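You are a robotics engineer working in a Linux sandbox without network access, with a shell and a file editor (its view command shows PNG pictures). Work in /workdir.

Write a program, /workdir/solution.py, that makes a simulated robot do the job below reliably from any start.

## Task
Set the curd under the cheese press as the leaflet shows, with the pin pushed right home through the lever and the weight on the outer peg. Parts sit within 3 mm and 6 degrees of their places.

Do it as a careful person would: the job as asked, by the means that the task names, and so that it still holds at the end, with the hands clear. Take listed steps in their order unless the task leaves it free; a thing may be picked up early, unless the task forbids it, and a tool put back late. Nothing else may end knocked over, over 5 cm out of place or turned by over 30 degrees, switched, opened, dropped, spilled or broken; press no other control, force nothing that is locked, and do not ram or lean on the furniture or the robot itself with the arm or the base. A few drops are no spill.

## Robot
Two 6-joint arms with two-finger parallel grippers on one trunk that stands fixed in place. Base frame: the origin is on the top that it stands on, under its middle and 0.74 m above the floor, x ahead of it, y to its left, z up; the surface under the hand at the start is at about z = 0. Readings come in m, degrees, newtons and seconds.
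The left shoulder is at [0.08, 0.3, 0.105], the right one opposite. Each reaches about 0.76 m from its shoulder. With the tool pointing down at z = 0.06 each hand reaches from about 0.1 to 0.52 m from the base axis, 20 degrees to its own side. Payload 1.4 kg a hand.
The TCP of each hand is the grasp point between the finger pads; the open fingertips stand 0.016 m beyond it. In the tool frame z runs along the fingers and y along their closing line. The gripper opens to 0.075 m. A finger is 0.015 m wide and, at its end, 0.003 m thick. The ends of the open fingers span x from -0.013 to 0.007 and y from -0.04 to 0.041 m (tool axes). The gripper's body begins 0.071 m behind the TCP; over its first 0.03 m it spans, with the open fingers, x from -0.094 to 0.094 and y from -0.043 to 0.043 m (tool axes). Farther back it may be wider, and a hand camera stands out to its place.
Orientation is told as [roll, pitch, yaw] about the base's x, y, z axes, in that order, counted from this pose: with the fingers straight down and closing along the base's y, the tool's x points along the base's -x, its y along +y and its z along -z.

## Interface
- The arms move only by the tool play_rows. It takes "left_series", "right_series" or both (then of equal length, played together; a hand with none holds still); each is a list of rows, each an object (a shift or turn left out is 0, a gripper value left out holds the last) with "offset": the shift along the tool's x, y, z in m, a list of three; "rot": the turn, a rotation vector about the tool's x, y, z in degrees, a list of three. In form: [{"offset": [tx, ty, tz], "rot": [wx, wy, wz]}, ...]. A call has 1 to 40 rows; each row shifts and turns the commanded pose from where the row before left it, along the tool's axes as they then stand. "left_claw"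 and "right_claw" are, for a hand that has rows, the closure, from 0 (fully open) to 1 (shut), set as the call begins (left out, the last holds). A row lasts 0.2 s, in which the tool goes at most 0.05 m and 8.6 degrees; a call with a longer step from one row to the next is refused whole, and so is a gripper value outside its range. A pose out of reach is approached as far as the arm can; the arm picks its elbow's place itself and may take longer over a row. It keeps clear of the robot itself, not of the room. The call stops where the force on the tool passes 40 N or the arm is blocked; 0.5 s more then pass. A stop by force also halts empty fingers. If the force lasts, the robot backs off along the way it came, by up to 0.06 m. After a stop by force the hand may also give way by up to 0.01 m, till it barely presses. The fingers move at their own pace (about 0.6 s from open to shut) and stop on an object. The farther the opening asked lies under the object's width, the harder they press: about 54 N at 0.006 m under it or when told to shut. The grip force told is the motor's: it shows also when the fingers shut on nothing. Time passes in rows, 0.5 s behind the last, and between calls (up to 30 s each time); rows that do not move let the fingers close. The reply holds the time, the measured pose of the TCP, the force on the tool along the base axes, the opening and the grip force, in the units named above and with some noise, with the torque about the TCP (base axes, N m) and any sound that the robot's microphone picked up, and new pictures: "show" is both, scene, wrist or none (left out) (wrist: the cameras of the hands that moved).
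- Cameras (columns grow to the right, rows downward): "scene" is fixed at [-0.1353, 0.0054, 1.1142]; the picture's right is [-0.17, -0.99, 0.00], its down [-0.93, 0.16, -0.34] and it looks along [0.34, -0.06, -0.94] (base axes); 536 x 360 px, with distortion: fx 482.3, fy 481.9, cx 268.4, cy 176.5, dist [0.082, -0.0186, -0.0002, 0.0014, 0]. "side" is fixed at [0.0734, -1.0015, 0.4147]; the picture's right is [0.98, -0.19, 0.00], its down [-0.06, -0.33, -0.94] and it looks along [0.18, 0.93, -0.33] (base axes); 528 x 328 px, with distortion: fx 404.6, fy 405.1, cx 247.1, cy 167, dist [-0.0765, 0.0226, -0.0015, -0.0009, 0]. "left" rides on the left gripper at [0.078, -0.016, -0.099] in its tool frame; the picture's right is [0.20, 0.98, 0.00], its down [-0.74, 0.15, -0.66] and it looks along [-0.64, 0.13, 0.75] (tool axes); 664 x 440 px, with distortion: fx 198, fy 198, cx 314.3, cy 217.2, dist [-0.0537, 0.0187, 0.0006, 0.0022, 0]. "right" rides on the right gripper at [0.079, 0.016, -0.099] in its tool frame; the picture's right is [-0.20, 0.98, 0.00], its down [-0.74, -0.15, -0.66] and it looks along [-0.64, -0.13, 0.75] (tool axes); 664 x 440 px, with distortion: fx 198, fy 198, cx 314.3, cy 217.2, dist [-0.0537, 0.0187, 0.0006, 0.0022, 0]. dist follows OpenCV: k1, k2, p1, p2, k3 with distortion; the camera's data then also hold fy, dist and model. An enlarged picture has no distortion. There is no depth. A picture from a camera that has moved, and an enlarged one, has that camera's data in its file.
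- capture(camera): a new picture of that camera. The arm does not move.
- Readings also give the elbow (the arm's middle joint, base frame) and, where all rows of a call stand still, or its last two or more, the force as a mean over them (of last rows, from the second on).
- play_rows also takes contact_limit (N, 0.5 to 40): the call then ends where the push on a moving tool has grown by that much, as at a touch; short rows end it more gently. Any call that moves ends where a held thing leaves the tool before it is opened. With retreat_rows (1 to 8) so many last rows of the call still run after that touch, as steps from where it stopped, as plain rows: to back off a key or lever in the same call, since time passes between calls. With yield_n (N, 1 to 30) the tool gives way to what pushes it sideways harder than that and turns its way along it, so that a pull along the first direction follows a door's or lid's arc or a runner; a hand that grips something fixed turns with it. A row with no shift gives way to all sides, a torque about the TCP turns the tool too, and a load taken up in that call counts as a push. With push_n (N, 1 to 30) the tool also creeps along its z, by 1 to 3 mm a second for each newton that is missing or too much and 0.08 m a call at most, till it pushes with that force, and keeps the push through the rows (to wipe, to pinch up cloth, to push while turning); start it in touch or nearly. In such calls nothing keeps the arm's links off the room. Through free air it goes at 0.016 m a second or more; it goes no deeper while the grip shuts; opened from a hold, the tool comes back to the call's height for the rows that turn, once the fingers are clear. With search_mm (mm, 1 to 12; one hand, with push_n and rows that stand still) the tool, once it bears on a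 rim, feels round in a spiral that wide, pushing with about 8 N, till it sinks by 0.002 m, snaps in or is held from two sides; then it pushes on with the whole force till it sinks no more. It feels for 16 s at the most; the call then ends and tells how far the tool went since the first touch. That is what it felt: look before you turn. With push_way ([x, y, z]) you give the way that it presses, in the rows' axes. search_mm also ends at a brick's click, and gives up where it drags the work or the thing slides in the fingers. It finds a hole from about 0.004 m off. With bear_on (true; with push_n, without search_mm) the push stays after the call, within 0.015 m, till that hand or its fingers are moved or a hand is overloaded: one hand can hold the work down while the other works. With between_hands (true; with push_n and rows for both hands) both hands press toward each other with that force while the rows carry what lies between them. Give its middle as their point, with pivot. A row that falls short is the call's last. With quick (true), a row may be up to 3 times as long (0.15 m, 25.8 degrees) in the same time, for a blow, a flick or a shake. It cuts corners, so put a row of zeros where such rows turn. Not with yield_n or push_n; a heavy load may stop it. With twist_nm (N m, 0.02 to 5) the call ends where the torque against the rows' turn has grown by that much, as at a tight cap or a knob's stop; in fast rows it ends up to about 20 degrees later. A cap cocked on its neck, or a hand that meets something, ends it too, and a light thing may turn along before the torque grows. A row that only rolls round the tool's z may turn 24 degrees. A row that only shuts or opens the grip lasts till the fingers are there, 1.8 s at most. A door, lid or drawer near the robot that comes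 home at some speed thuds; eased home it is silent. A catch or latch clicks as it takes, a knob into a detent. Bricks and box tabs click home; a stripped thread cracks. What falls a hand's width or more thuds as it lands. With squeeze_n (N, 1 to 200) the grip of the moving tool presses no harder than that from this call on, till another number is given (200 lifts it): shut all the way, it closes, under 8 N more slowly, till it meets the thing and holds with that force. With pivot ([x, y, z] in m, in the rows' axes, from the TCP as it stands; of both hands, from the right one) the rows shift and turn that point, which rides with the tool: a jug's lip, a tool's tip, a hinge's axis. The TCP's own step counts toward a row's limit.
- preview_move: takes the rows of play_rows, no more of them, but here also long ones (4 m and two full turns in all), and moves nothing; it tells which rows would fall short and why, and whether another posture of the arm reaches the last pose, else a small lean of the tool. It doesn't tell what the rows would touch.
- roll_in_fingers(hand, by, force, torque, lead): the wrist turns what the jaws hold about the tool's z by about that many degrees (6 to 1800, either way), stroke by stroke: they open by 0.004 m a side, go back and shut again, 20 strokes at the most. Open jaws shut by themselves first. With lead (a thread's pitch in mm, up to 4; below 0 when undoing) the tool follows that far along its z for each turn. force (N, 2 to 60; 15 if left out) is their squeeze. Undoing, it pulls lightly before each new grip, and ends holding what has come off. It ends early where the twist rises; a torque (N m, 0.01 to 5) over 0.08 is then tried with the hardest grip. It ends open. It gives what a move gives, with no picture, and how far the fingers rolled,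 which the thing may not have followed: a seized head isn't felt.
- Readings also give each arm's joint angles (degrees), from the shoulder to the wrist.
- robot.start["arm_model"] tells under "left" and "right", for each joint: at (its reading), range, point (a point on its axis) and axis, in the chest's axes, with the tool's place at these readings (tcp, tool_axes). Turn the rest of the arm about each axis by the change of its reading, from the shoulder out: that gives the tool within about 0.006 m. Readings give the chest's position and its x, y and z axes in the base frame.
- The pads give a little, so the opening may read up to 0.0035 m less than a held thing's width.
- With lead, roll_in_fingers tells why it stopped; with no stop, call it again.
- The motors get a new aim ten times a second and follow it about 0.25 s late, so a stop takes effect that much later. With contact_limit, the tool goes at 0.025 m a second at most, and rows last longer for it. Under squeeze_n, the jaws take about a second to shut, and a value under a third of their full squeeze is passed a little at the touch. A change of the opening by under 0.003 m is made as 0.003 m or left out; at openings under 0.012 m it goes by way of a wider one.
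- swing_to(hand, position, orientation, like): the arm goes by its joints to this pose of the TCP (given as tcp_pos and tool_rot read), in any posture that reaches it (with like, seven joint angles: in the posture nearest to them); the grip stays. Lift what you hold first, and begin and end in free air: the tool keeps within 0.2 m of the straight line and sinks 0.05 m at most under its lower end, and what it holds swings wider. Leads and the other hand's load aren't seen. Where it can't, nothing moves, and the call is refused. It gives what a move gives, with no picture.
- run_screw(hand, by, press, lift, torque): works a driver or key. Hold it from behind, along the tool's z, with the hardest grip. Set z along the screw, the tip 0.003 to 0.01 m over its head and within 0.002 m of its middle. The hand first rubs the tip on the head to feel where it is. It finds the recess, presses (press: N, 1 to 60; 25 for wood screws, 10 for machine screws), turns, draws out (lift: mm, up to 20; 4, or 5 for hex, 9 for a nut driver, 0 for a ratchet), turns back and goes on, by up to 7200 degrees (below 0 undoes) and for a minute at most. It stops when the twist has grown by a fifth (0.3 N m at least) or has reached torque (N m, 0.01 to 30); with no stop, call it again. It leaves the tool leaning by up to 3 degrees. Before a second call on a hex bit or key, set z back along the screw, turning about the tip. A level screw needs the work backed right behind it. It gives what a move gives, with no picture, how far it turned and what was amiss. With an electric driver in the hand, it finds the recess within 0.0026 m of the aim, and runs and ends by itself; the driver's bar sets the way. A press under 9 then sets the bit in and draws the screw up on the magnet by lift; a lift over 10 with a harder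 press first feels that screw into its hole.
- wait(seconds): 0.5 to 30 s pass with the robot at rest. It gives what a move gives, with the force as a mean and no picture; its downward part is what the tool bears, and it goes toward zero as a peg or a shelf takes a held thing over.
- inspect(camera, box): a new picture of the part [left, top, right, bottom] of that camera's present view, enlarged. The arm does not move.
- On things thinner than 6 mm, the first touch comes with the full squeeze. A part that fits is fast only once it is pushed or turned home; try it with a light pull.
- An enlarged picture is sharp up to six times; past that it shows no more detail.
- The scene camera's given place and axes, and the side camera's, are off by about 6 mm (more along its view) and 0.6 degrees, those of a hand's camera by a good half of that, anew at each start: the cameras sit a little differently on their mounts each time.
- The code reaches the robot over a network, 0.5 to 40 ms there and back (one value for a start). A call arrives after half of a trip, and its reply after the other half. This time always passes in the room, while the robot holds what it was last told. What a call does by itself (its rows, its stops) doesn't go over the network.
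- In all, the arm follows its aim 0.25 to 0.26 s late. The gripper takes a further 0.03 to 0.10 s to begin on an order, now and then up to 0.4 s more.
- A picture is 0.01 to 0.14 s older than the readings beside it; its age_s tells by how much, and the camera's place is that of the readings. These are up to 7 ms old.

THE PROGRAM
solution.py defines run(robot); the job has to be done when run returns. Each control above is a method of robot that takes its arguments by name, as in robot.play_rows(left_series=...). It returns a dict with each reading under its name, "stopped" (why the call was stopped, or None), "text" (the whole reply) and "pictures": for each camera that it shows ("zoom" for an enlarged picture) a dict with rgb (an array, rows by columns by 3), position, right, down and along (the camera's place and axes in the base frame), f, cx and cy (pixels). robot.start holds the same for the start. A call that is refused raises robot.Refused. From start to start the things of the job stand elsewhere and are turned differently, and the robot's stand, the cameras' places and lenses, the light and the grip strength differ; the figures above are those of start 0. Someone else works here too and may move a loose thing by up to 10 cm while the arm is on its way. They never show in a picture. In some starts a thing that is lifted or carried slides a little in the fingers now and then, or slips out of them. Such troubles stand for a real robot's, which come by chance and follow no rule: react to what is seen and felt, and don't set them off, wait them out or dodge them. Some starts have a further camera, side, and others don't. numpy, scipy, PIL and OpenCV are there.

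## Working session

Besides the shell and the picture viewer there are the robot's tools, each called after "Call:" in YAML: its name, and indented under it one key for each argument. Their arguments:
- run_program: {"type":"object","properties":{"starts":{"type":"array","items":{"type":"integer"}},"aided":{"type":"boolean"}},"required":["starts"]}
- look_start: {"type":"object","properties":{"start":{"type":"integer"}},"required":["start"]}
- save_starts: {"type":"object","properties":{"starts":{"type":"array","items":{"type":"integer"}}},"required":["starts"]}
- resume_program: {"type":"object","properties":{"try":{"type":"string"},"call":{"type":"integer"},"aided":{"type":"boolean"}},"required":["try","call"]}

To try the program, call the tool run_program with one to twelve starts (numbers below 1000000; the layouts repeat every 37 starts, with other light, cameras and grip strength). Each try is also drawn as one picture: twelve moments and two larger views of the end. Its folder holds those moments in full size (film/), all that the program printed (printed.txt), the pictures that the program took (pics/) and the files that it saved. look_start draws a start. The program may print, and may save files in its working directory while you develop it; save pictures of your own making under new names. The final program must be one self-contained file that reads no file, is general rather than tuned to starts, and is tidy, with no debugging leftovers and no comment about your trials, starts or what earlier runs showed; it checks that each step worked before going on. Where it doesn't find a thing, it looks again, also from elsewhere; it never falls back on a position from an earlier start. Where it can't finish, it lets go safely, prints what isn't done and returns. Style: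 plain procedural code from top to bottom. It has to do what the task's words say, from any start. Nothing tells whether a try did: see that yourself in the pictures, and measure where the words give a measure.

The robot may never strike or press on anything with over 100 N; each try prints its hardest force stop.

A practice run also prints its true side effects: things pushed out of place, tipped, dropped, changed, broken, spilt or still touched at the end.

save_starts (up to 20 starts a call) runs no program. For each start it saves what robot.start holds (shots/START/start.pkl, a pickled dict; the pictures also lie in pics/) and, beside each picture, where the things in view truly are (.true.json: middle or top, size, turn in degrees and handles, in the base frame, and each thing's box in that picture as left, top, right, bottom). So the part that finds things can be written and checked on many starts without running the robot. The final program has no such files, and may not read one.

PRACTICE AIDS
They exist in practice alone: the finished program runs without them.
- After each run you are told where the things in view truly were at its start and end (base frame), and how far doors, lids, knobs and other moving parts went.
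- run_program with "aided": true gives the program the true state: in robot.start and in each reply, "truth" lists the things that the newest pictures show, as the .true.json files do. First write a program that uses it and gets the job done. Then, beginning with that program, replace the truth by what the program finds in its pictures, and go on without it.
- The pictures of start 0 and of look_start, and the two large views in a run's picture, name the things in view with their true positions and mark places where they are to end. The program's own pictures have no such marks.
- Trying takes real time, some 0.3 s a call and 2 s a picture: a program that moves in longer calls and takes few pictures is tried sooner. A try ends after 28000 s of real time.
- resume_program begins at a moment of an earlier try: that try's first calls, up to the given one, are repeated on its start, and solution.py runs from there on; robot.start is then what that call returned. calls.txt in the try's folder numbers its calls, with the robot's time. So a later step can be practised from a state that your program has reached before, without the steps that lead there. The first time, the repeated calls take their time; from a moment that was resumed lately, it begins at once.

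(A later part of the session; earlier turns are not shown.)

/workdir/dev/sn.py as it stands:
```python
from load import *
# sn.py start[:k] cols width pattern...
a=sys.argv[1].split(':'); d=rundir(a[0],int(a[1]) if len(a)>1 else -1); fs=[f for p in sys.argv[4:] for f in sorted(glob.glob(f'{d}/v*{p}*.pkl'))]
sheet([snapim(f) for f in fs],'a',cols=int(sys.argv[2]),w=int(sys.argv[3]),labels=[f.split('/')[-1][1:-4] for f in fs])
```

```bash
cd /workdir; cat src/e_motion.py src/d_arms.py
```

```text
# ---------------------------------------------------------------- moving

JOINT_REACH = np.array([0.35, 0.45, 0.4, 0.27, 0.2, 0.15])
JOINT_SIGNS = {hand: np.array([sign, 1, 1, 1, sign, sign]) for hand, sign in zip(HANDS, (-1, 1))}
READY = np.radians([0, -20, 90, 60, 0, 0])
# The way from ready to leaning back out of the scene camera's view; its rows straddle the base axis.
LEANING_BACK = np.linspace(READY, np.radians([0, -65, 52, 70, 0, 0]), 13)


def note_readings(cell, reply):
    for hand, arm in cell["arms"].items():
        if hand + "_tcp_pos" in reply:
            arm.update(read=read_tool(reply, hand), gap=reply[hand + "_finger_gap"], force=np.array(reply[hand + "_contact_force"]))
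            rough = np.radians(np.delete(reply[hand + "_joint angles"], 2) - (0, 0, 0, 0, 90, 0)) * JOINT_SIGNS[hand]
            exact = solve_joints(hand, arm["read"])
            arm["q"] = exact if abs(exact - rough).max() < DEG else rough


def rows_through(arm, tools):
    tools = np.concatenate([[arm["read"]], tools])
    return [dict(offset=step[:3].tolist(), rot=np.degrees(step[3:]).tolist()) for step in untwist(inverse(tools[:-1]) @ tools[1:])]


def play(cell, arm, tools, **options):
    """Take the tool through poses, given as the arm reads them. Tells why it stopped, if it did."""
    rows = rows_through(arm, tools)
    for batch in batches(len(rows), 40):
        reply = cell["robot"].play_rows(**{arm["hand"] + "_series": rows[batch]}, **options)
        note_readings(cell, reply)
        if reply["stopped"]:
            return reply["stopped"]
    return None


def robot_agrees(cell, arm, tool):
    """Ask the robot whether it would take the tool to this pose, or would keep it off its own body."""
    q = np.linspace(arm["q"], posture_for(arm, tool), 21)[1:]
    text = cell["robot"].preview_move(**{arm["hand"] + "_series": rows_through(arm, link_frames(arm["hand"], q)[-1])})["text"]
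    return "no clear posture" not in text or f"{len(q)} (" not in text


def play_joints(cell, arm, corners, pace=0.04, **options):
    """Go along straight lines in joint space, at most the pace in a row, easing in and out."""
    corners = np.vstack([arm["q"], corners])
    fine = np.vstack([np.linspace(a, b, 40)[1:] for a, b in zip(corners, corners[1:])])
    fine = np.vstack([arm["q"], fine])
    tools = link_frames(arm["hand"], fine)[-1]
    steps = untwist(inverse(tools[:-1]) @ tools[1:])
    effort = np.maximum(np.linalg.norm(steps[:, :3], axis=1) / pace, np.linalg.norm(steps[:, 3:], axis=1) / min(7.5 * DEG, 4 * pace))
    effort = np.r_[0, np.cumsum(effort + 1e-9)]
    beats = np.arange(int(effort[-1]) + 3)
    speeds = np.minimum(np.minimum(beats + 1, beats[::-1] + 1) / 3, 1)
    marks = np.cumsum(speeds) / speeds.sum() * effort[-1]
    rows = np.stack([np.interp(marks, effort, joint) for joint in fine.T], -1)
    return play(cell, arm, link_frames(arm["hand"], rows)[-1], **options)


def expect_free(cell, stopped):
    if stopped:
        cell["upset"] = True
        raise Trouble(stopped)


def lean_over(cell, arm, postures):
    """Go on from the nearest of these postures to the last. Tells if the arm got there."""
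    for _ in range(5):
        nearest = abs(postures - arm["q"])[:, 1:4].sum(1).argmin()
        if nearest == len(postures) - 1:
            return True
        play(cell, arm, link_frames(arm["hand"], postures[nearest:])[-1])
    return False


def joint_distance(a, b):
    return np.linalg.norm((a - b) * JOINT_REACH, axis=-1)


def lift_toward_ready(q, share):
    return q + share * (READY - q) * (0, 1, 1, 1, 1, 0)


def shortest_free_way(nodes, free):
    """The corners of the shortest free way from the first posture to the second, through any of the others, or None."""
    lengths, checked = joint_distance(nodes[:, None], nodes) + 0.02, set()
    for _ in range(400):
        before = dijkstra(lengths, indices=1, return_predecessors=True)[1]
        if before[0] < 0:
            break
        route = [0]
        while route[-1] != 1:
            route.append(before[route[-1]])
        for a, b in zip(route, route[1:]):
            if (a, b) not in checked and not free(np.linspace(nodes[a], nodes[b], 2 + int(lengths[a, b] / 0.012))).all():
                lengths[a, b] = lengths[b, a] = 0
                break
            checked.add((a, b))
        else:
            return nodes[route[1:]]
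    return None


def find_path(cell, arm, goal):
    """Corners of a short way through joint space that keeps clear of everything."""
    solids, ends = obstacles(cell, arm), np.array([arm["q"], goal])
    margin = 18 * MM if arm["calibrated"] else 45 * MM
    at_ends = clearance(arm, ends, solids)

    def free(q):
        need = np.minimum(at_ends - 3 * MM + recovery * joint_distance(q[:, None], ends), margin).min(1)
        return (clearance(arm, q, solids) > need) & (joint_room(arm, q) > min(2 * DEG, joint_room(arm, ends).min() - DEG))

    between = [ends[0] + share * (ends[1] - ends[0]) for share in (0, 0.25, 0.5, 0.75, 1)]
    raised = [joints_for(arm, shift(rise * Z) @ true_frames(arm, q)[-1]) for q in between for rise in (0.03, 0.06, 0.1, 0.15)]
    folded = np.array([lift_toward_ready(q, share) for q in between for share in (0.15, 0.3, 0.5, 0.75, 1)])
    for recovery, scatter in ((0.2, 20 * DEG), (0.1, 30 * DEG), (0.04, 12 * DEG), (0.04, 40 * DEG)):
        nodes = np.vstack([raised, folded, np.repeat(folded, 4, 0) + cell["dice"].normal(0, scatter, (4 * len(folded), 6))])
        nodes = nodes[joint_room(arm, nodes) > 3 * DEG]
        corners = shortest_free_way(np.vstack([ends, nodes[free(nodes)]]), free)
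        if corners is not None:
            return corners
    raise Trouble(f"the {arm['hand']} arm has no free way")


def stand_up(cell, arm):
    if arm["q"][1] < -35 * DEG and joint_room(arm, arm["q"]) < -0.2:
        lean_over(cell, arm, LEANING_BACK[::-1])


def travel(cell, arm, goal):
    """Go through free air to a posture."""
    stand_up(cell, arm)
    for _ in range(3):
        expect_free(cell, play_joints(cell, arm, find_path(cell, arm, goal), 0.025 if arm["held"] else 0.04))
        if joint_distance(arm["q"], goal) < 0.03:
            return
    raise Trouble(f"the {arm['hand']} arm does not get where it should")


def parked(arm):
    return joint_distance(arm["q"], LEANING_BACK[-1]) < 0.05


def park(cell, arm):
    for _ in range(0 if parked(arm) else 3):
        travel(cell, arm, READY)
        if lean_over(cell, arm, LEANING_BACK):
            return


def make_way(cell, arm):
    for other in cell["arms"].values():
        if other is not arm:
            park(cell, other)


def glide(cell, arm, tool, pace=0.012, **options):
    """Move the tool along a straight line, as far as the arm reaches. Tells why it stopped, if it did."""
    start = tool_pose(arm)
    gap = gap_between(start, tool)
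    count = int(max(np.linalg.norm(gap[:3]) / pace, np.linalg.norm(gap[3:]) / (4 * DEG))) + 1
    tools = nudged(start, np.linspace(0, 1, count + 1)[1:, None] * gap)
    tools = tools[np.logical_and.accumulate(joint_room(arm, joints_for(arm, tools)) > -7 * DEG)]
    return play(cell, arm, link_frames(arm["hand"], posture_for(arm, tools))[-1], **options) if len(tools) else None


def miss(frame, goal):
    """How far a pose is from its goal, counting a degree as a millimetre."""
    angle = np.arccos((((frame[..., :3, :3] * goal[..., :3, :3]).sum((-1, -2)) - 1) / 2).clip(-1, 1))
    return np.hypot(np.linalg.norm(frame[..., :3, 3] - goal[..., :3, 3], axis=-1), angle * MM / DEG)


def settle(cell, arm, tool, tolerance):
    """Bring the tool to a pose through free air, correcting for what the soft joints leave over."""
    attainable = true_frames(arm, posture_for(arm, tool))[-1]
    if not miss(attainable, tool) < 10 * MM:
        raise Trouble(f"the {arm['hand']} arm does not reach there")
    tool = attainable
    for _ in range(5):
        if miss(tool_pose(arm), tool) < tolerance:
            break
        expect_free(cell, glide(cell, arm, tool))
    say("settle", np.round(gap_between(tool_pose(arm), tool) * UNITS, 2), _)  #dbg
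    if miss(tool_pose(arm), tool) > 5 * MM:
        raise Trouble(f"the {arm['hand']} arm does not get where it should")


def feel_to(cell, arm, tool, limit, pace=0.004):
    """Move in a straight line until the pose is reached or something is in the way. Gives the distance left."""
    left = np.inf
    for _ in range(3):
        glide(cell, arm, tool, pace, contact_limit=limit)
        before, left = left, np.linalg.norm(gap_between(tool_pose(arm), tool)[:3])
        say("feel", np.round(gap_between(tool_pose(arm), tool) * UNITS, 1), arm["force"])  #dbg
        if left < 2 * MM or left > before - 1.5 * MM:
            break
    return left


def set_fingers(cell, arm, gap, squeeze=30):
    if gap == 0 or abs(gap - arm["gap"]) > 3 * MM:
        closure = {arm["hand"] + "_claw": float(np.clip(1 - gap / OPEN, 0, 1))}
        play(cell, arm, np.array([arm["read"]] * (2 if gap else 4)), squeeze_n=squeeze, **closure)


def withdraw(cell, arm):
    glide(cell, arm, tool_pose(arm) @ shift(-0.045 * Z), 0.008)


# ---------------------------------------------------------------- the arms as they really stand
# An arm's errors are its joint offsets, its joints' give under gravity, its camera's mount and its foot.

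MASSES = [(1, (0, 0, 0.132), 1.47), (2, (-0.054, 0, 0.122), 0.98), (3, (0, 0, 0.05), 0.46), (4, (0, 0, 0), 0.35), (5, (0, 0, 0.07), 0.7)]
USUAL_ERRORS = np.r_[np.zeros(6), np.array([0, 0.03, 0.03, 0.45, 0.45, 0.45]) * DEG, np.zeros(12)]
ERROR_SPREAD = np.r_[np.array([0.5, 0.5, 0.5, 3, 3, 3]) * DEG, np.array([0.01, 0.05, 0.05, 0.25, 0.25, 0.25]) * DEG,
                     np.array([3, 3, 6]) * MM, [0.3 * DEG] * 3, np.array([10, 10, 4]) * MM, [0.1 * DEG] * 3]
OPEN = 75 * MM


def gravity_torques(hand, q, load):
    frames, torques = link_frames(hand, q), np.zeros(np.shape(q))
    for link, point, mass in MASSES + [(6, (0, 0, 0), load)]:
        where = frames[link][..., :3, :3] @ point + frames[link][..., :3, 3]
        for j, (_, axis) in enumerate(LINKS[:link + 1]):
            lever, way = where - frames[j][..., :3, 3], frames[j][..., :3, axis]
            torques[..., j] += 9.81 * mass * (lever[..., 0] * way[..., 1] - lever[..., 1] * way[..., 0])
    return torques


def joint_errors(arm, q):
    return arm["errors"][:6] + arm["errors"][6:12] * gravity_torques(arm["hand"], q, arm["load"])


def foot_pose(arm):
    return shift(SHOULDER[arm["hand"]]) @ twist(arm["errors"][18:]) @ shift(-SHOULDER[arm["hand"]])


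def true_frames(arm, q):
    """Where the links and the tool are when the joints read q."""
    foot = foot_pose(arm)
    return [foot @ frame for frame in link_frames(arm["hand"], q + joint_errors(arm, q))]


def camera_mount(arm):
    return MOUNT[arm["hand"]] @ twist(arm["errors"][12:18])


def tool_pose(arm):
    return true_frames(arm, arm["q"])[-1]


def joints_for(arm, tool):
    """The joint readings at which the tool really has these poses."""
    true = solve_joints(arm["hand"], inverse(foot_pose(arm)) @ tool)
    return true - joint_errors(arm, true - joint_errors(arm, true))


def posture_for(arm, tool):
    """Like joints_for; but where a joint would pass its limit, the tool leans a little, with the pads in their place."""
    low, high = LIMITS[arm["hand"]]
    q = joints_for(arm, tool)
    for _ in range(4):
        leaning = true_frames(arm, q.clip(low, high))[-1][..., :3, :3]
        q = joints_for(arm, pose(leaning, (tool @ PADS)[..., :3, 3]) @ inverse(PADS))
    return q.clip(low, high)


def joint_room(arm, q):
    """How far a posture is from the joints' limits and from having the wrist over the base axis; negative out of reach."""
    low, high = LIMITS[arm["hand"]]
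    slopes = np.cumsum(q[..., 1:4], -1)
    out = 0.02 + np.sin(slopes) @ (0.264, 0.245, 0.074) - 0.06 * np.cos(slopes[..., 1])
    return np.nan_to_num(np.minimum(np.minimum(q - low, high - q).min(-1), 4 * (out - 0.07)), nan=-1)


def gripper_solids(gap):
    return PALM + [solid for side in (1, -1) for solid in placed(FINGER_HULLS[side], shift(side * gap / 2 * Y))]


def finger_pair(gap):
    finger = FINGER_BALLS + np.multiply.outer(gap, (0, 0.5, 0, 0))[..., None, :]
    return np.concatenate([finger, finger * (1, -1, 1, 1)], -2)


def gripper_balls(gap):
    return np.vstack([PALM_BALLS, finger_pair(gap)])


def arm_solids(arm):
    frames = true_frames(arm, arm["q"])
    solids = [COLUMNS[arm["hand"]]] + placed(gripper_solids(arm["gap"]), frames[-1])
    for link, balls in LINK_BALLS.items():
        ends = carry(frames[link], balls[[0, -1], :3])
        way = unit(ends[1] - ends[0]) * 0.03
        solids.append(rod_between(ends[0] - way, ends[1] + way, balls[:, 3].max()))
    return solids


def middle_of(name, frame):
    return carry(frame, [BODIES[name]["middle"]])[..., 0, :]


def thing_solids(cell, but=()):
    return [solid for name, frame in cell["things"].items() if name not in but for solid in placed(BODIES[name]["solids"], frame)]


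def obstacles(cell, arm, but=()):
    """All that the arm must keep clear of."""
    others = [solid for other in cell["arms"].values() if other is not arm for solid in arm_solids(other)]
    return TRUNK + cell["walls"] + others + thing_solids(cell, but)


def ball_clearance(frames, balls, solids, horizon=0.06):
    """Least distance of the balls, in each of the frames, from the table and the solids, up to the horizon."""
    centres = carry(frames, balls[..., :3])
    radii = np.broadcast_to(balls[..., 3], centres.shape[:-1])
    least = np.minimum(centres[..., 2] - radii, horizon).min(-1)
    middle = centres.mean(-2)
    reach = (np.linalg.norm(centres - middle[..., None, :], axis=-1) + radii).max(-1)
    for solid in solids:
        near = distance_to(solid, middle) - reach < least
        if near.any():
            least[near] = np.minimum(least[near], (distance_to(solid, centres[near]) - radii[near]).min(-1))
    return least


def link_clearance(frames, solids):
    return np.min([ball_clearance(frames[link], balls, solids) for link, balls in LINK_BALLS.items()], axis=0)


def own_clearance(frames, balls):
    """Clearance of balls that ride with the tool from the arm's own upper arm and from the arms' bases."""
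    upper = distance_to(UPPER_ARM, carry(inverse(frames[1]) @ frames[-1], balls[..., :3]))
    bases = [distance_to(base, carry(frames[-1], balls[..., :3])) for base in BASES]
    return (np.min(bases + [upper], axis=0) - balls[..., 3]).min(-1)


def load_balls(name, grip):
    """The skin of a part in the tool's frame, as balls without size."""
    return np.pad(carry(grip, BODIES[name]["skin"]), ((0, 0), (0, 1)))


def clearance(arm, q, solids):
    """Clearance of the arm, with what it holds, in each of the postures."""
    frames = true_frames(arm, q)
    balls = gripper_balls(arm["gap"])
    if arm["held"]:
        balls = np.vstack([balls, load_balls(arm["held"], arm["grip"])])
    return np.min([link_clearance(frames, solids), own_clearance(frames, balls), ball_clearance(frames[-1], balls, solids)], axis=0)
```

```bash
cd /workdir; cat src/j_steps.py
```

```text
# ---------------------------------------------------------------- the steps

MOST_ATTEMPTS = 14


def approach(cell, arm, name, spot):
    """Bring the open hand close over a part, looking at it on the way. Gives the tool pose for taking it."""
    set_fingers(cell, arm, min(arm["gap"], opening(PARTS[name]["holds"][1][0])))
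    if name == "lever" or (name in MARKS and on_side(cell["things"][name])):
        for posture in viewpoints(cell, arm, name, cell["things"][name]):
            travel(cell, arm, posture)
            if look_again(cell, arm, name):
                break
    for looks in range(8):
        there = looks > 0 and look_again(cell, arm, name)
        route, arm["width"] = plan_take(cell, arm, name, spot, looks)
        close = route[0] @ shift(-0.035 * Z)
        if there and miss(tool_pose(arm), close) < 10 * MM:
            set_fingers(cell, arm, opening(arm["width"]))
            settle(cell, arm, close, 0.8 * MM)
            return route[0]
        if there and miss(tool_pose(arm), route[-1]) < 20 * MM:
            set_fingers(cell, arm, opening(arm["width"]))
            settle(cell, arm, close, 2 * MM)
        else:
            travel(cell, arm, posture_for(arm, route[-1]))
            set_fingers(cell, arm, opening(arm["width"]))
    raise Trouble(f"the {name} is never where it is expected")


def roll_upright(cell, arm):
    """Roll the held lever upright while the table bears it. Gives the tool's pose for that."""
    frame = tool_pose(arm) @ arm["grip"]
    for share in np.linspace(0, 1, 7) if on_side(frame) else []:
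        glide(cell, arm, shift(1.5 * MM * Z) @ stood_up(frame, share) @ inverse(arm["grip"]), contact_limit=20)
        say("roll", np.round(gap_between(tool_pose(arm) @ arm["grip"], stood_up(frame, share)) * UNITS, 1), arm["force"])  #dbg
    return stood_up(frame) @ inverse(arm["grip"])


def take(cell, arm, name, spot):
    make_way(cell, arm)
    checkpoint(cell, name)  #dbg
    tool = approach(cell, arm, name, spot)
    if feel_to(cell, arm, tool, 14, 0.005) < 4 * MM:
        set_fingers(cell, arm, 0, PARTS[name]["squeeze"])
    say("closed", name, arm["gap"], np.round(gap_between(tool_pose(arm), tool) * UNITS, 1))  #dbg
    if not holding(arm):
        set_fingers(cell, arm, opening(arm["width"]))
        withdraw(cell, arm)
        if not cell["sure"]:
            note_empty(cell, name)
            forget(cell, name)
        raise Trouble(f"the fingers did not close on the {name} as they should")
    # The pads draw the part into their plane; within that plane it stays where it lay.
    off_plan = twist(untwist(inverse(tool_pose(arm) @ PADS) @ tool @ PADS) * (1, 0, 1, 0, 1, 0))
    arm.update(held=name, grip=PADS @ off_plan @ inverse(tool @ PADS) @ cell["things"].pop(name), load=PARTS[name]["mass"])
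    cell["doubted"], cell["empty"][name] = None, []
    if by_peg(name, arm["width"]):
        tool = roll_upright(cell, arm)
    expect_free(cell, glide(cell, arm, shift(0.04 * Z) @ tool, 0.008))
    check_grip(cell, arm)


def check_grip(cell, arm):
    if not measure_grip(cell, arm):
        raise Trouble(f"the {arm['held']} is not in the fingers as it should be")


def least_turn(name, frame, grip, tool):
    """The tool pose that gives a part this pose, but for its spin, with the least turn from the given one."""
    tools = frame @ turn(2, np.arange(0, 0.1 if name == "lever" else 360, 0.25) * DEG) @ grip
    return tools[(tools[:, :3, :3] * tool[:3, :3]).sum((1, 2)).argmax()]


def has_shifted(arm, grip):
    return miss(inverse(arm["grip"]), inverse(grip)) > 12 * MM


def let_go(cell, arm):
    cell["things"][arm["held"]] = tool_pose(arm) @ arm["grip"]
    set_fingers(cell, arm, opening(arm["width"]))
    arm.update(held=None, load=0)
    withdraw(cell, arm)


def carry_to_spot(cell, arm, wanted):
    """Bring the held part over the wanted spot if that can be, else over the best other one.

    Gives that spot, and the angle by which the table will have to swing the part in the fingers.
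    """
    name, frame, hanging = arm["held"], tool_pose(arm) @ arm["grip"], DOWN @ arm["grip"]
    options = [] if wanted is None else [(3, wanted)]
    for bonus, lies in ((0, steady_lies(name)), (-3, side_lies(name, hanging)), (-10, lying(name, hanging, spins=ANY_WAY))):
        options += [(bonus, spot) for spot in free_spots(cell, name, lies, frame[:3, 3])[:40]] if lies else []
    swings = span(30, 15) * DEG
    rated = [on_table_ratings(cell, arm, name, spot, *held_grips(arm, swings)) for _, spot in options]
    ratings, routes = [np.concatenate(column) for column in zip(*rated)]
    bonuses = np.concatenate([bonus - 2 * np.linalg.norm(spot[:3, 3] - frame[:3, 3]) - 12 * abs(swings) for bonus, spot in options])
    best = best_agreed(cell, arm, ratings + bonuses[:, None], routes)
    if best is None:
        raise Trouble(f"there is no place to put the {name} down")
    travel(cell, arm, posture_for(arm, above_table(arm, arm["aim"], 0.035)))
    return options[best[0] // len(swings)][1], swings[best[0] % len(swings)]


def above_table(arm, tool, height):
    return shift((height - carry(tool @ arm["grip"], BODIES[arm["held"]]["skin"])[:, 2].min()) * Z) @ tool


def set_down(cell, arm, spot):
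    for _ in range(3):
        grip = arm["grip"]
        spot, swing = carry_to_spot(cell, arm, spot)
        measure_grip(cell, arm)
        if not has_shifted(arm, grip):
            break
    tool = least_turn(arm["held"], spot, inverse(arm["grip"]) @ swung(swing), arm["aim"])
    settle(cell, arm, above_table(arm, tool, 0.012), 1.5 * MM)
    feel_to(cell, arm, shift(-0.5 * MM * Z) @ tool, 8)
    arm["grip"] = swung(-swing) @ arm["grip"]
    let_go(cell, arm)
    cell["relays"] += 1


def carry_to_seat(cell, arm, name):
    """Bring the held part before its seat, making sure on the way that it has not shifted in the fingers. Gives the way in."""
    for _ in range(4):
        ratings, routes = seat_ratings(cell, arm, name, *held_grips(arm))
        grip, best = arm["grip"], best_agreed(cell, arm, ratings, routes)
        if best is None:
            break
        travel(cell, arm, posture_for(arm, routes[best][-2]))
        check_grip(cell, arm)
        if not has_shifted(arm, grip):
            hover = backed_out(name, seat_of(cell, name), PARTS[name]["entry"] + HOVER)[best[1]]
            expect_free(cell, glide(cell, arm, least_turn(name, hover, inverse(arm["grip"]), arm["aim"])))
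            return best[1]
    raise Trouble(f"the {name} cannot be put in as it is held")


def slide_in(cell, arm, name, seat, way, aside):
    """Line the held part up with its seat and slide it in, watching it in the fingers. Tells if it got there; if not, it is drawn back."""
    entry, out, grip = PARTS[name]["entry"], way_out(name, seat), inverse(arm["grip"])
    sight = seat[:3, 3] + entry * out - (tool_pose(arm) @ camera_mount(arm))[:3, 3]
    seat = shift(aside * (seat[:3, 1] if name == "lever" else unit(sight - out * (sight @ out)))) @ seat
    # The lever comes down clear of the fork's back wall, and is pressed up to that wall at the bottom.
    clear, seat = [shift(step * seat[:3, 0] * (name == "lever")) @ seat for step in (4 * MM, -2.5 * MM)]
    stops = {"lever": [(clear, entry - 11 * MM)], "pin": [(clear, entry - 18 * MM)]}.get(name, [])
    stops.append((seat, held_back(name, grip[None])[0]))

    def tool_at(frame, stretch):
        return least_turn(name, backed_out(name, frame, stretch)[way], grip, arm["aim"])

    settle(cell, arm, tool_at(clear, entry + 4 * MM), 0.5 * MM)
    inside = False
    try:
        if name == "lever":  # should its nose bear on a cheek of the fork, a sweep to both sides lets it drop in
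            for sweep in (0, 4, -4, 0):
                glide(cell, arm, tool_at(clear @ shift(sweep * MM * Y), entry - 5 * MM), 0.003)
        for frame, stretch in stops:
            if name == "lever" and frame is seat:
                feel_to(cell, arm, tool_at(clear, 3 * MM), 12)
                glide(cell, arm, tool_at(seat, 3 * MM), 0.002, contact_limit=12)
            feel_to(cell, arm, tool_at(frame, stretch), 20 if name == "pin" else 12)
            measure_grip(cell, arm)
            height, beside, tilt = seat_error(name, backed_out(name, frame, stretch)[way], tool_pose(arm) @ arm["grip"])
            say("inside", name, np.round([height * 1000, beside * 1000, tilt / DEG], 1))  #dbg
            inside = height < {"curd": 9, "pin": 12}.get(name, 4.5) * MM and beside < 8 * MM and tilt < 8 * DEG
            if not inside:
                break
    finally:
        if not inside:
            glide(cell, arm, tool_at(clear, entry + HOVER), 0.008)
    return inside


def load_lever(cell, arm, seat):
    """With the weight on its peg, swing the lever into line with the press, and go down with it until it bears the weight."""
    for share in (-0.4, -0.3, 0, 0.5, 1):
        glide(cell, arm, least_turn("weight", seat @ twist(share * SAG), inverse(arm["grip"]), arm["aim"]), 0.002, contact_limit=12)
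        say("load", np.round(untwist(inverse(seat) @ tool_pose(arm) @ arm["grip"]) * UNITS, 1), arm["force"])  #dbg


def centre_up(cell, arm, offset):
    """Use the play in the stack's joints to bring the held part over the middle of the press."""
    axis = (offset @ cell["things"]["press"])[:3, 3]
    if arm["held"] == "follower":  # it draws the curd along, which has more play
        axis = axis + 0.55 * (axis - middle_of("curd", offset @ cell["things"]["curd"]))
    for _ in range(3):
        aside = (axis - middle_of(arm["held"], tool_pose(arm) @ arm["grip"])) * (1, 1, 0)
        say("centre", np.round(aside * 1000, 1), arm["force"])  #dbg
        if np.linalg.norm(aside) < 0.7 * MM:
            break
        glide(cell, arm, shift(unit(aside) * min(np.linalg.norm(aside), 2 * MM)) @ tool_pose(arm), 0.001, contact_limit=8)
    say("centred", np.round((axis - middle_of(arm["held"], tool_pose(arm) @ arm["grip"])) * 1000, 1)[:2], arm["force"])  #dbg


def put_in(cell, arm, name):
    """Carry the held part to its seat, line it up by sight, slide it in and let go."""
    way, grip = carry_to_seat(cell, arm, name), arm["grip"]
    for aside in (0, 0, 2.5, -2.5, 0, 5, -5):
        offset, doubt = press_offset(cell, arm)
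        seat = sight_host(cell, arm, PARTS[name]["host"], offset, doubt) @ PARTS[name]["seat"]
        check_grip(cell, arm)
        if has_shifted(arm, grip):
            way, grip = carry_to_seat(cell, arm, name), arm["grip"]
        elif slide_in(cell, arm, name, seat, way, aside * MM):
            if name == "weight":
                load_lever(cell, arm, offset @ seat_of(cell, name))
            elif name not in ("lever", "pin"):
                centre_up(cell, arm, offset)
            return let_go(cell, arm)
    cell["upset"] = True
    raise Trouble(f"the {name} does not go in")


def push_pin(cell, arm, force):
    """Push the pin's head up to the post with the shut fingertips."""
    seat = seat_of(cell, "pin")
    out, tools = way_out("pin", seat), seat @ SPINS["pin"] @ PUSHES[:, None]
    back = seat_error("pin", seat, cell["things"]["pin"])[0] + 0.02
    routes = np.stack([shift(out * step) @ tools for step in (-0.005, back / 2, back)], 2)
    ratings = rate_routes(cell, arm, "pin", routes, tools[..., 2, 2] < 0.3, np.zeros(len(tools))) - 3 * miss(tools, tool_pose(arm))
    set_fingers(cell, arm, 0)
    best = best_agreed(cell, arm, ratings, routes)
    if best is None:
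        raise Trouble("the pin's head is out of reach")
    travel(cell, arm, posture_for(arm, routes[best][-1]))
    tool = press_offset(cell, arm)[0] @ tools[best]
    settle(cell, arm, shift(out * (back - 0.008)) @ tool, MM)
    glide(cell, arm, shift(-0.018 * out) @ tool, 0.002, contact_limit=force)
    say("push", np.round(gap_between(tool_pose(arm), tool) * UNITS, 1), arm["force"])  #dbg
    glide(cell, arm, shift(out * 0.03) @ tool, 0.008)
    cell["things"]["pin"] = seat


def is_seated(cell, arm, name):
    """Look whether a part sits in its place."""
    sight_placed(cell, arm, name)
    if name not in cell["things"]:
        return False
    height, beside, tilt = seat_error(name, seat_of(cell, name), cell["things"][name])
    say("seated", name, np.round([height * 1000, beside * 1000, tilt / DEG], 1))  #dbg
    highest = height + tilt * (0 if name in ("curd", "pin") else min(BODIES[name]["size"], 0.05))
    return height > -8 * MM and highest < (1.4 if name == "pin" else 3.5) * MM and beside < 4 * MM and tilt < 8 * DEG


def review(cell, arm):
    """Look at the topmost fitted part, from a second side if need be; while it is amiss, take it off the list."""
    while cell["fitted"]:
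        name = cell["fitted"][-1]
        seat = seat_of(cell, name)
        for posture in viewpoints(cell, arm, name, seat):
            travel(cell, arm, posture)
            if is_seated(cell, arm, name):
                if name == "lever":  # the fork and the rod hold it more closely than one view can tell
                    cell["things"][name] = seat
                return
        cell["doubted"] = cell["fitted"].pop()
        cell["lost at"] = seat[:3, 3] * (1, 1, 0)


def pin_in_hole(cell):
    height, beside, tilt = seat_error("pin", seat_of(cell, "pin"), cell["things"]["pin"])
    return height < 0.04 and beside < 6 * MM and tilt < 12 * DEG


def clear_for_lever(cell):
    """Move the pin or the weight aside if the fitted lever would be in the way of taking it. Tells if one was moved."""
    later = dict(cell, things=dict(cell["things"], lever=seat_of(cell, "lever")),
                 walls=cell["walls"] + placed(BODIES["lever"]["solids"], cell["things"]["lever"]))
    for name in ("pin", "weight"):
        if name in cell["things"] and cell["relays"] < 3:
            arm, spot = choose_move(cell, name, later)
            if spot is not None:
                take(cell, arm, name, spot)
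                set_down(cell, arm, spot)
                return True
    return False


def next_part(cell):
    return next((name for name in PARTS if name not in cell["fitted"]), None)


def next_step(cell):
    """Bring the next part to its seat, or a part to where it can be better taken from."""
    name = next_part(cell)
    say("=====", name)  #dbg
    if name not in cell["things"]:
        survey(cell)
    if name not in cell["things"]:
        look_around(cell, name)
    if name == "lever" and clear_for_lever(cell):
        return
    if name == "pin" and pin_in_hole(cell):
        arm = min(ready_arms(cell), key=parked)
        push_pin(cell, arm, 35)
    else:
        arm, spot = choose_move(cell, name, cell)
        if arm is None:
            forget(cell, name)
            look_around(cell, name)
            raise Trouble(f"the {name} cannot be taken as it lies")
        take(cell, arm, name, spot)
        if spot is not None:
            return set_down(cell, arm, spot)
        put_in(cell, arm, name)
        if name == "pin":
            push_pin(cell, arm, 20)
    cell["fitted"].append(name)
    cell["upset"] = True
    review(cell, arm)
    cell["upset"] = False
    if name not in cell["fitted"]:
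        raise Trouble(f"the {name} does not sit right")
    cell["relays"] = 0


def recover(cell):
    """After a trouble: empty the hands, and check the press if it may have been disturbed or a lost part may be in its seat."""
    for arm in cell["arms"].values():
        name = arm["held"]
        if name:
            set_fingers(cell, arm, 0, PARTS[name]["squeeze"])
        if name and holding(arm):
            set_down(cell, arm, None)
        elif name:
            arm.update(held=None, load=0)
            cell.update({"upset": True, "lost at": tool_pose(arm)[:3, 3] * (1, 1, 0)})
            if name == next_part(cell) and miss(tool_pose(arm) @ arm["grip"] @ SPINS[name], seat_of(cell, name)).min() < 0.15:
                cell["doubted"] = name
    if cell["doubted"] and cell["doubted"] == next_part(cell) and cell["doubted"] not in cell["things"]:
        cell["fitted"].append(cell["doubted"])
        cell["upset"] = True
    if cell["upset"] and ready_arms(cell):
        arm = min(ready_arms(cell), key=parked)
        make_way(cell, arm)
        review(cell, arm)
    cell["upset"] = False


def set_up(robot):
    arms = {hand: dict(hand=hand, errors=USUAL_ERRORS, calibrated=False, sightings=[], tones=[], held=None, load=0, aim=None, shunned=[])
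            for hand in HANDS}
    cell = {"robot": robot, "arms": arms, "scene": camera_pose(robot.start["pictures"]["scene"]), "dice": np.random.default_rng(0),
            "things": {}, "walls": [], "fitted": [], "last seen": {}, "empty": {}, "lost at": 0.3 * X, "doubted": None,
            "sure": True, "relays": 0, "upset": False}
    note_readings(cell, robot.start)
    for arm in arms.values():
        play_joints(cell, arm, [lift_toward_ready(arm["q"], 1), READY])
    return cell


def get_bearings(cell):
    """Find the things and calibrate the arms, as far as that is not yet done."""
    if "press" not in cell["things"]:
        survey(cell)
    for arm in reversed(cell["arms"].values()):
        if not arm["sightings"]:
            make_way(cell, arm)
            calibrate(cell, arm)


def note_trouble(cell, trouble):
    """Tell of a trouble, and make the poses that led to it less attractive."""
    say("TROUBLE", trouble, "" if isinstance(trouble, Trouble) else __import__("traceback").format_exc())  #dbg
    print("Trouble:", trouble)
    for arm in cell["arms"].values():
        if arm["aim"] is not None:
            arm["shunned"].append((arm["aim"], 25 * MM, 0.7))
        arm["aim"] = None


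def finish(cell):
    """Let go of whatever is still held, as low as it goes, and take the hands clear."""
    for arm in cell["arms"].values():
        try:
            if arm["held"]:
                feel_to(cell, arm, shift(-tool_pose(arm)[2, 3] * Z) @ tool_pose(arm), 14)
                let_go(cell, arm)
            park(cell, arm)
        except (Trouble, ValueError, cell["robot"].Refused) as trouble:
            note_trouble(cell, trouble)


def run(robot):
    cell = set_up(robot) if not RESUME else resume(robot)
    cell["robot"] = Counted(robot) if not RESUME else cell["robot"]  #dbg
    attempts = [0] * (len(PARTS) + 1)
    while attempts[len(cell["fitted"])] < MOST_ATTEMPTS + 3:
        attempts[len(cell["fitted"])] += 1
        try:
            recover(cell)
            if next_part(cell) is None or max(attempts) > MOST_ATTEMPTS:
                break
            get_bearings(cell)
            next_step(cell)
        except (Trouble, ValueError, robot.Refused) as trouble:
            note_trouble(cell, trouble)
    finish(cell)
    say("END", cell["fitted"])  #dbg
    missing = [name for name in PARTS if name not in cell["fitted"]]
    print("Not done: " + ", ".join(missing) if missing else "The curd is under the press.")
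```

```bash
cd /workdir/dev; export OMP_NUM_THREADS=1 OPENBLAS_NUM_THREADS=1; python sn.py 229 4 400 061_ 062_ 063_ 066_ 067_ 068_ 069_ 071_; ls /workdir/runs/061_start229/film | head -20
```

```text
00_0s.png
01_53s.png
02_89s.png
03_120s.png
04_152s.png
05_191s.png
06_254s.png
07_326s.png
08_418s.png
09_519s.png
10_687s.png
11_843s.png
```

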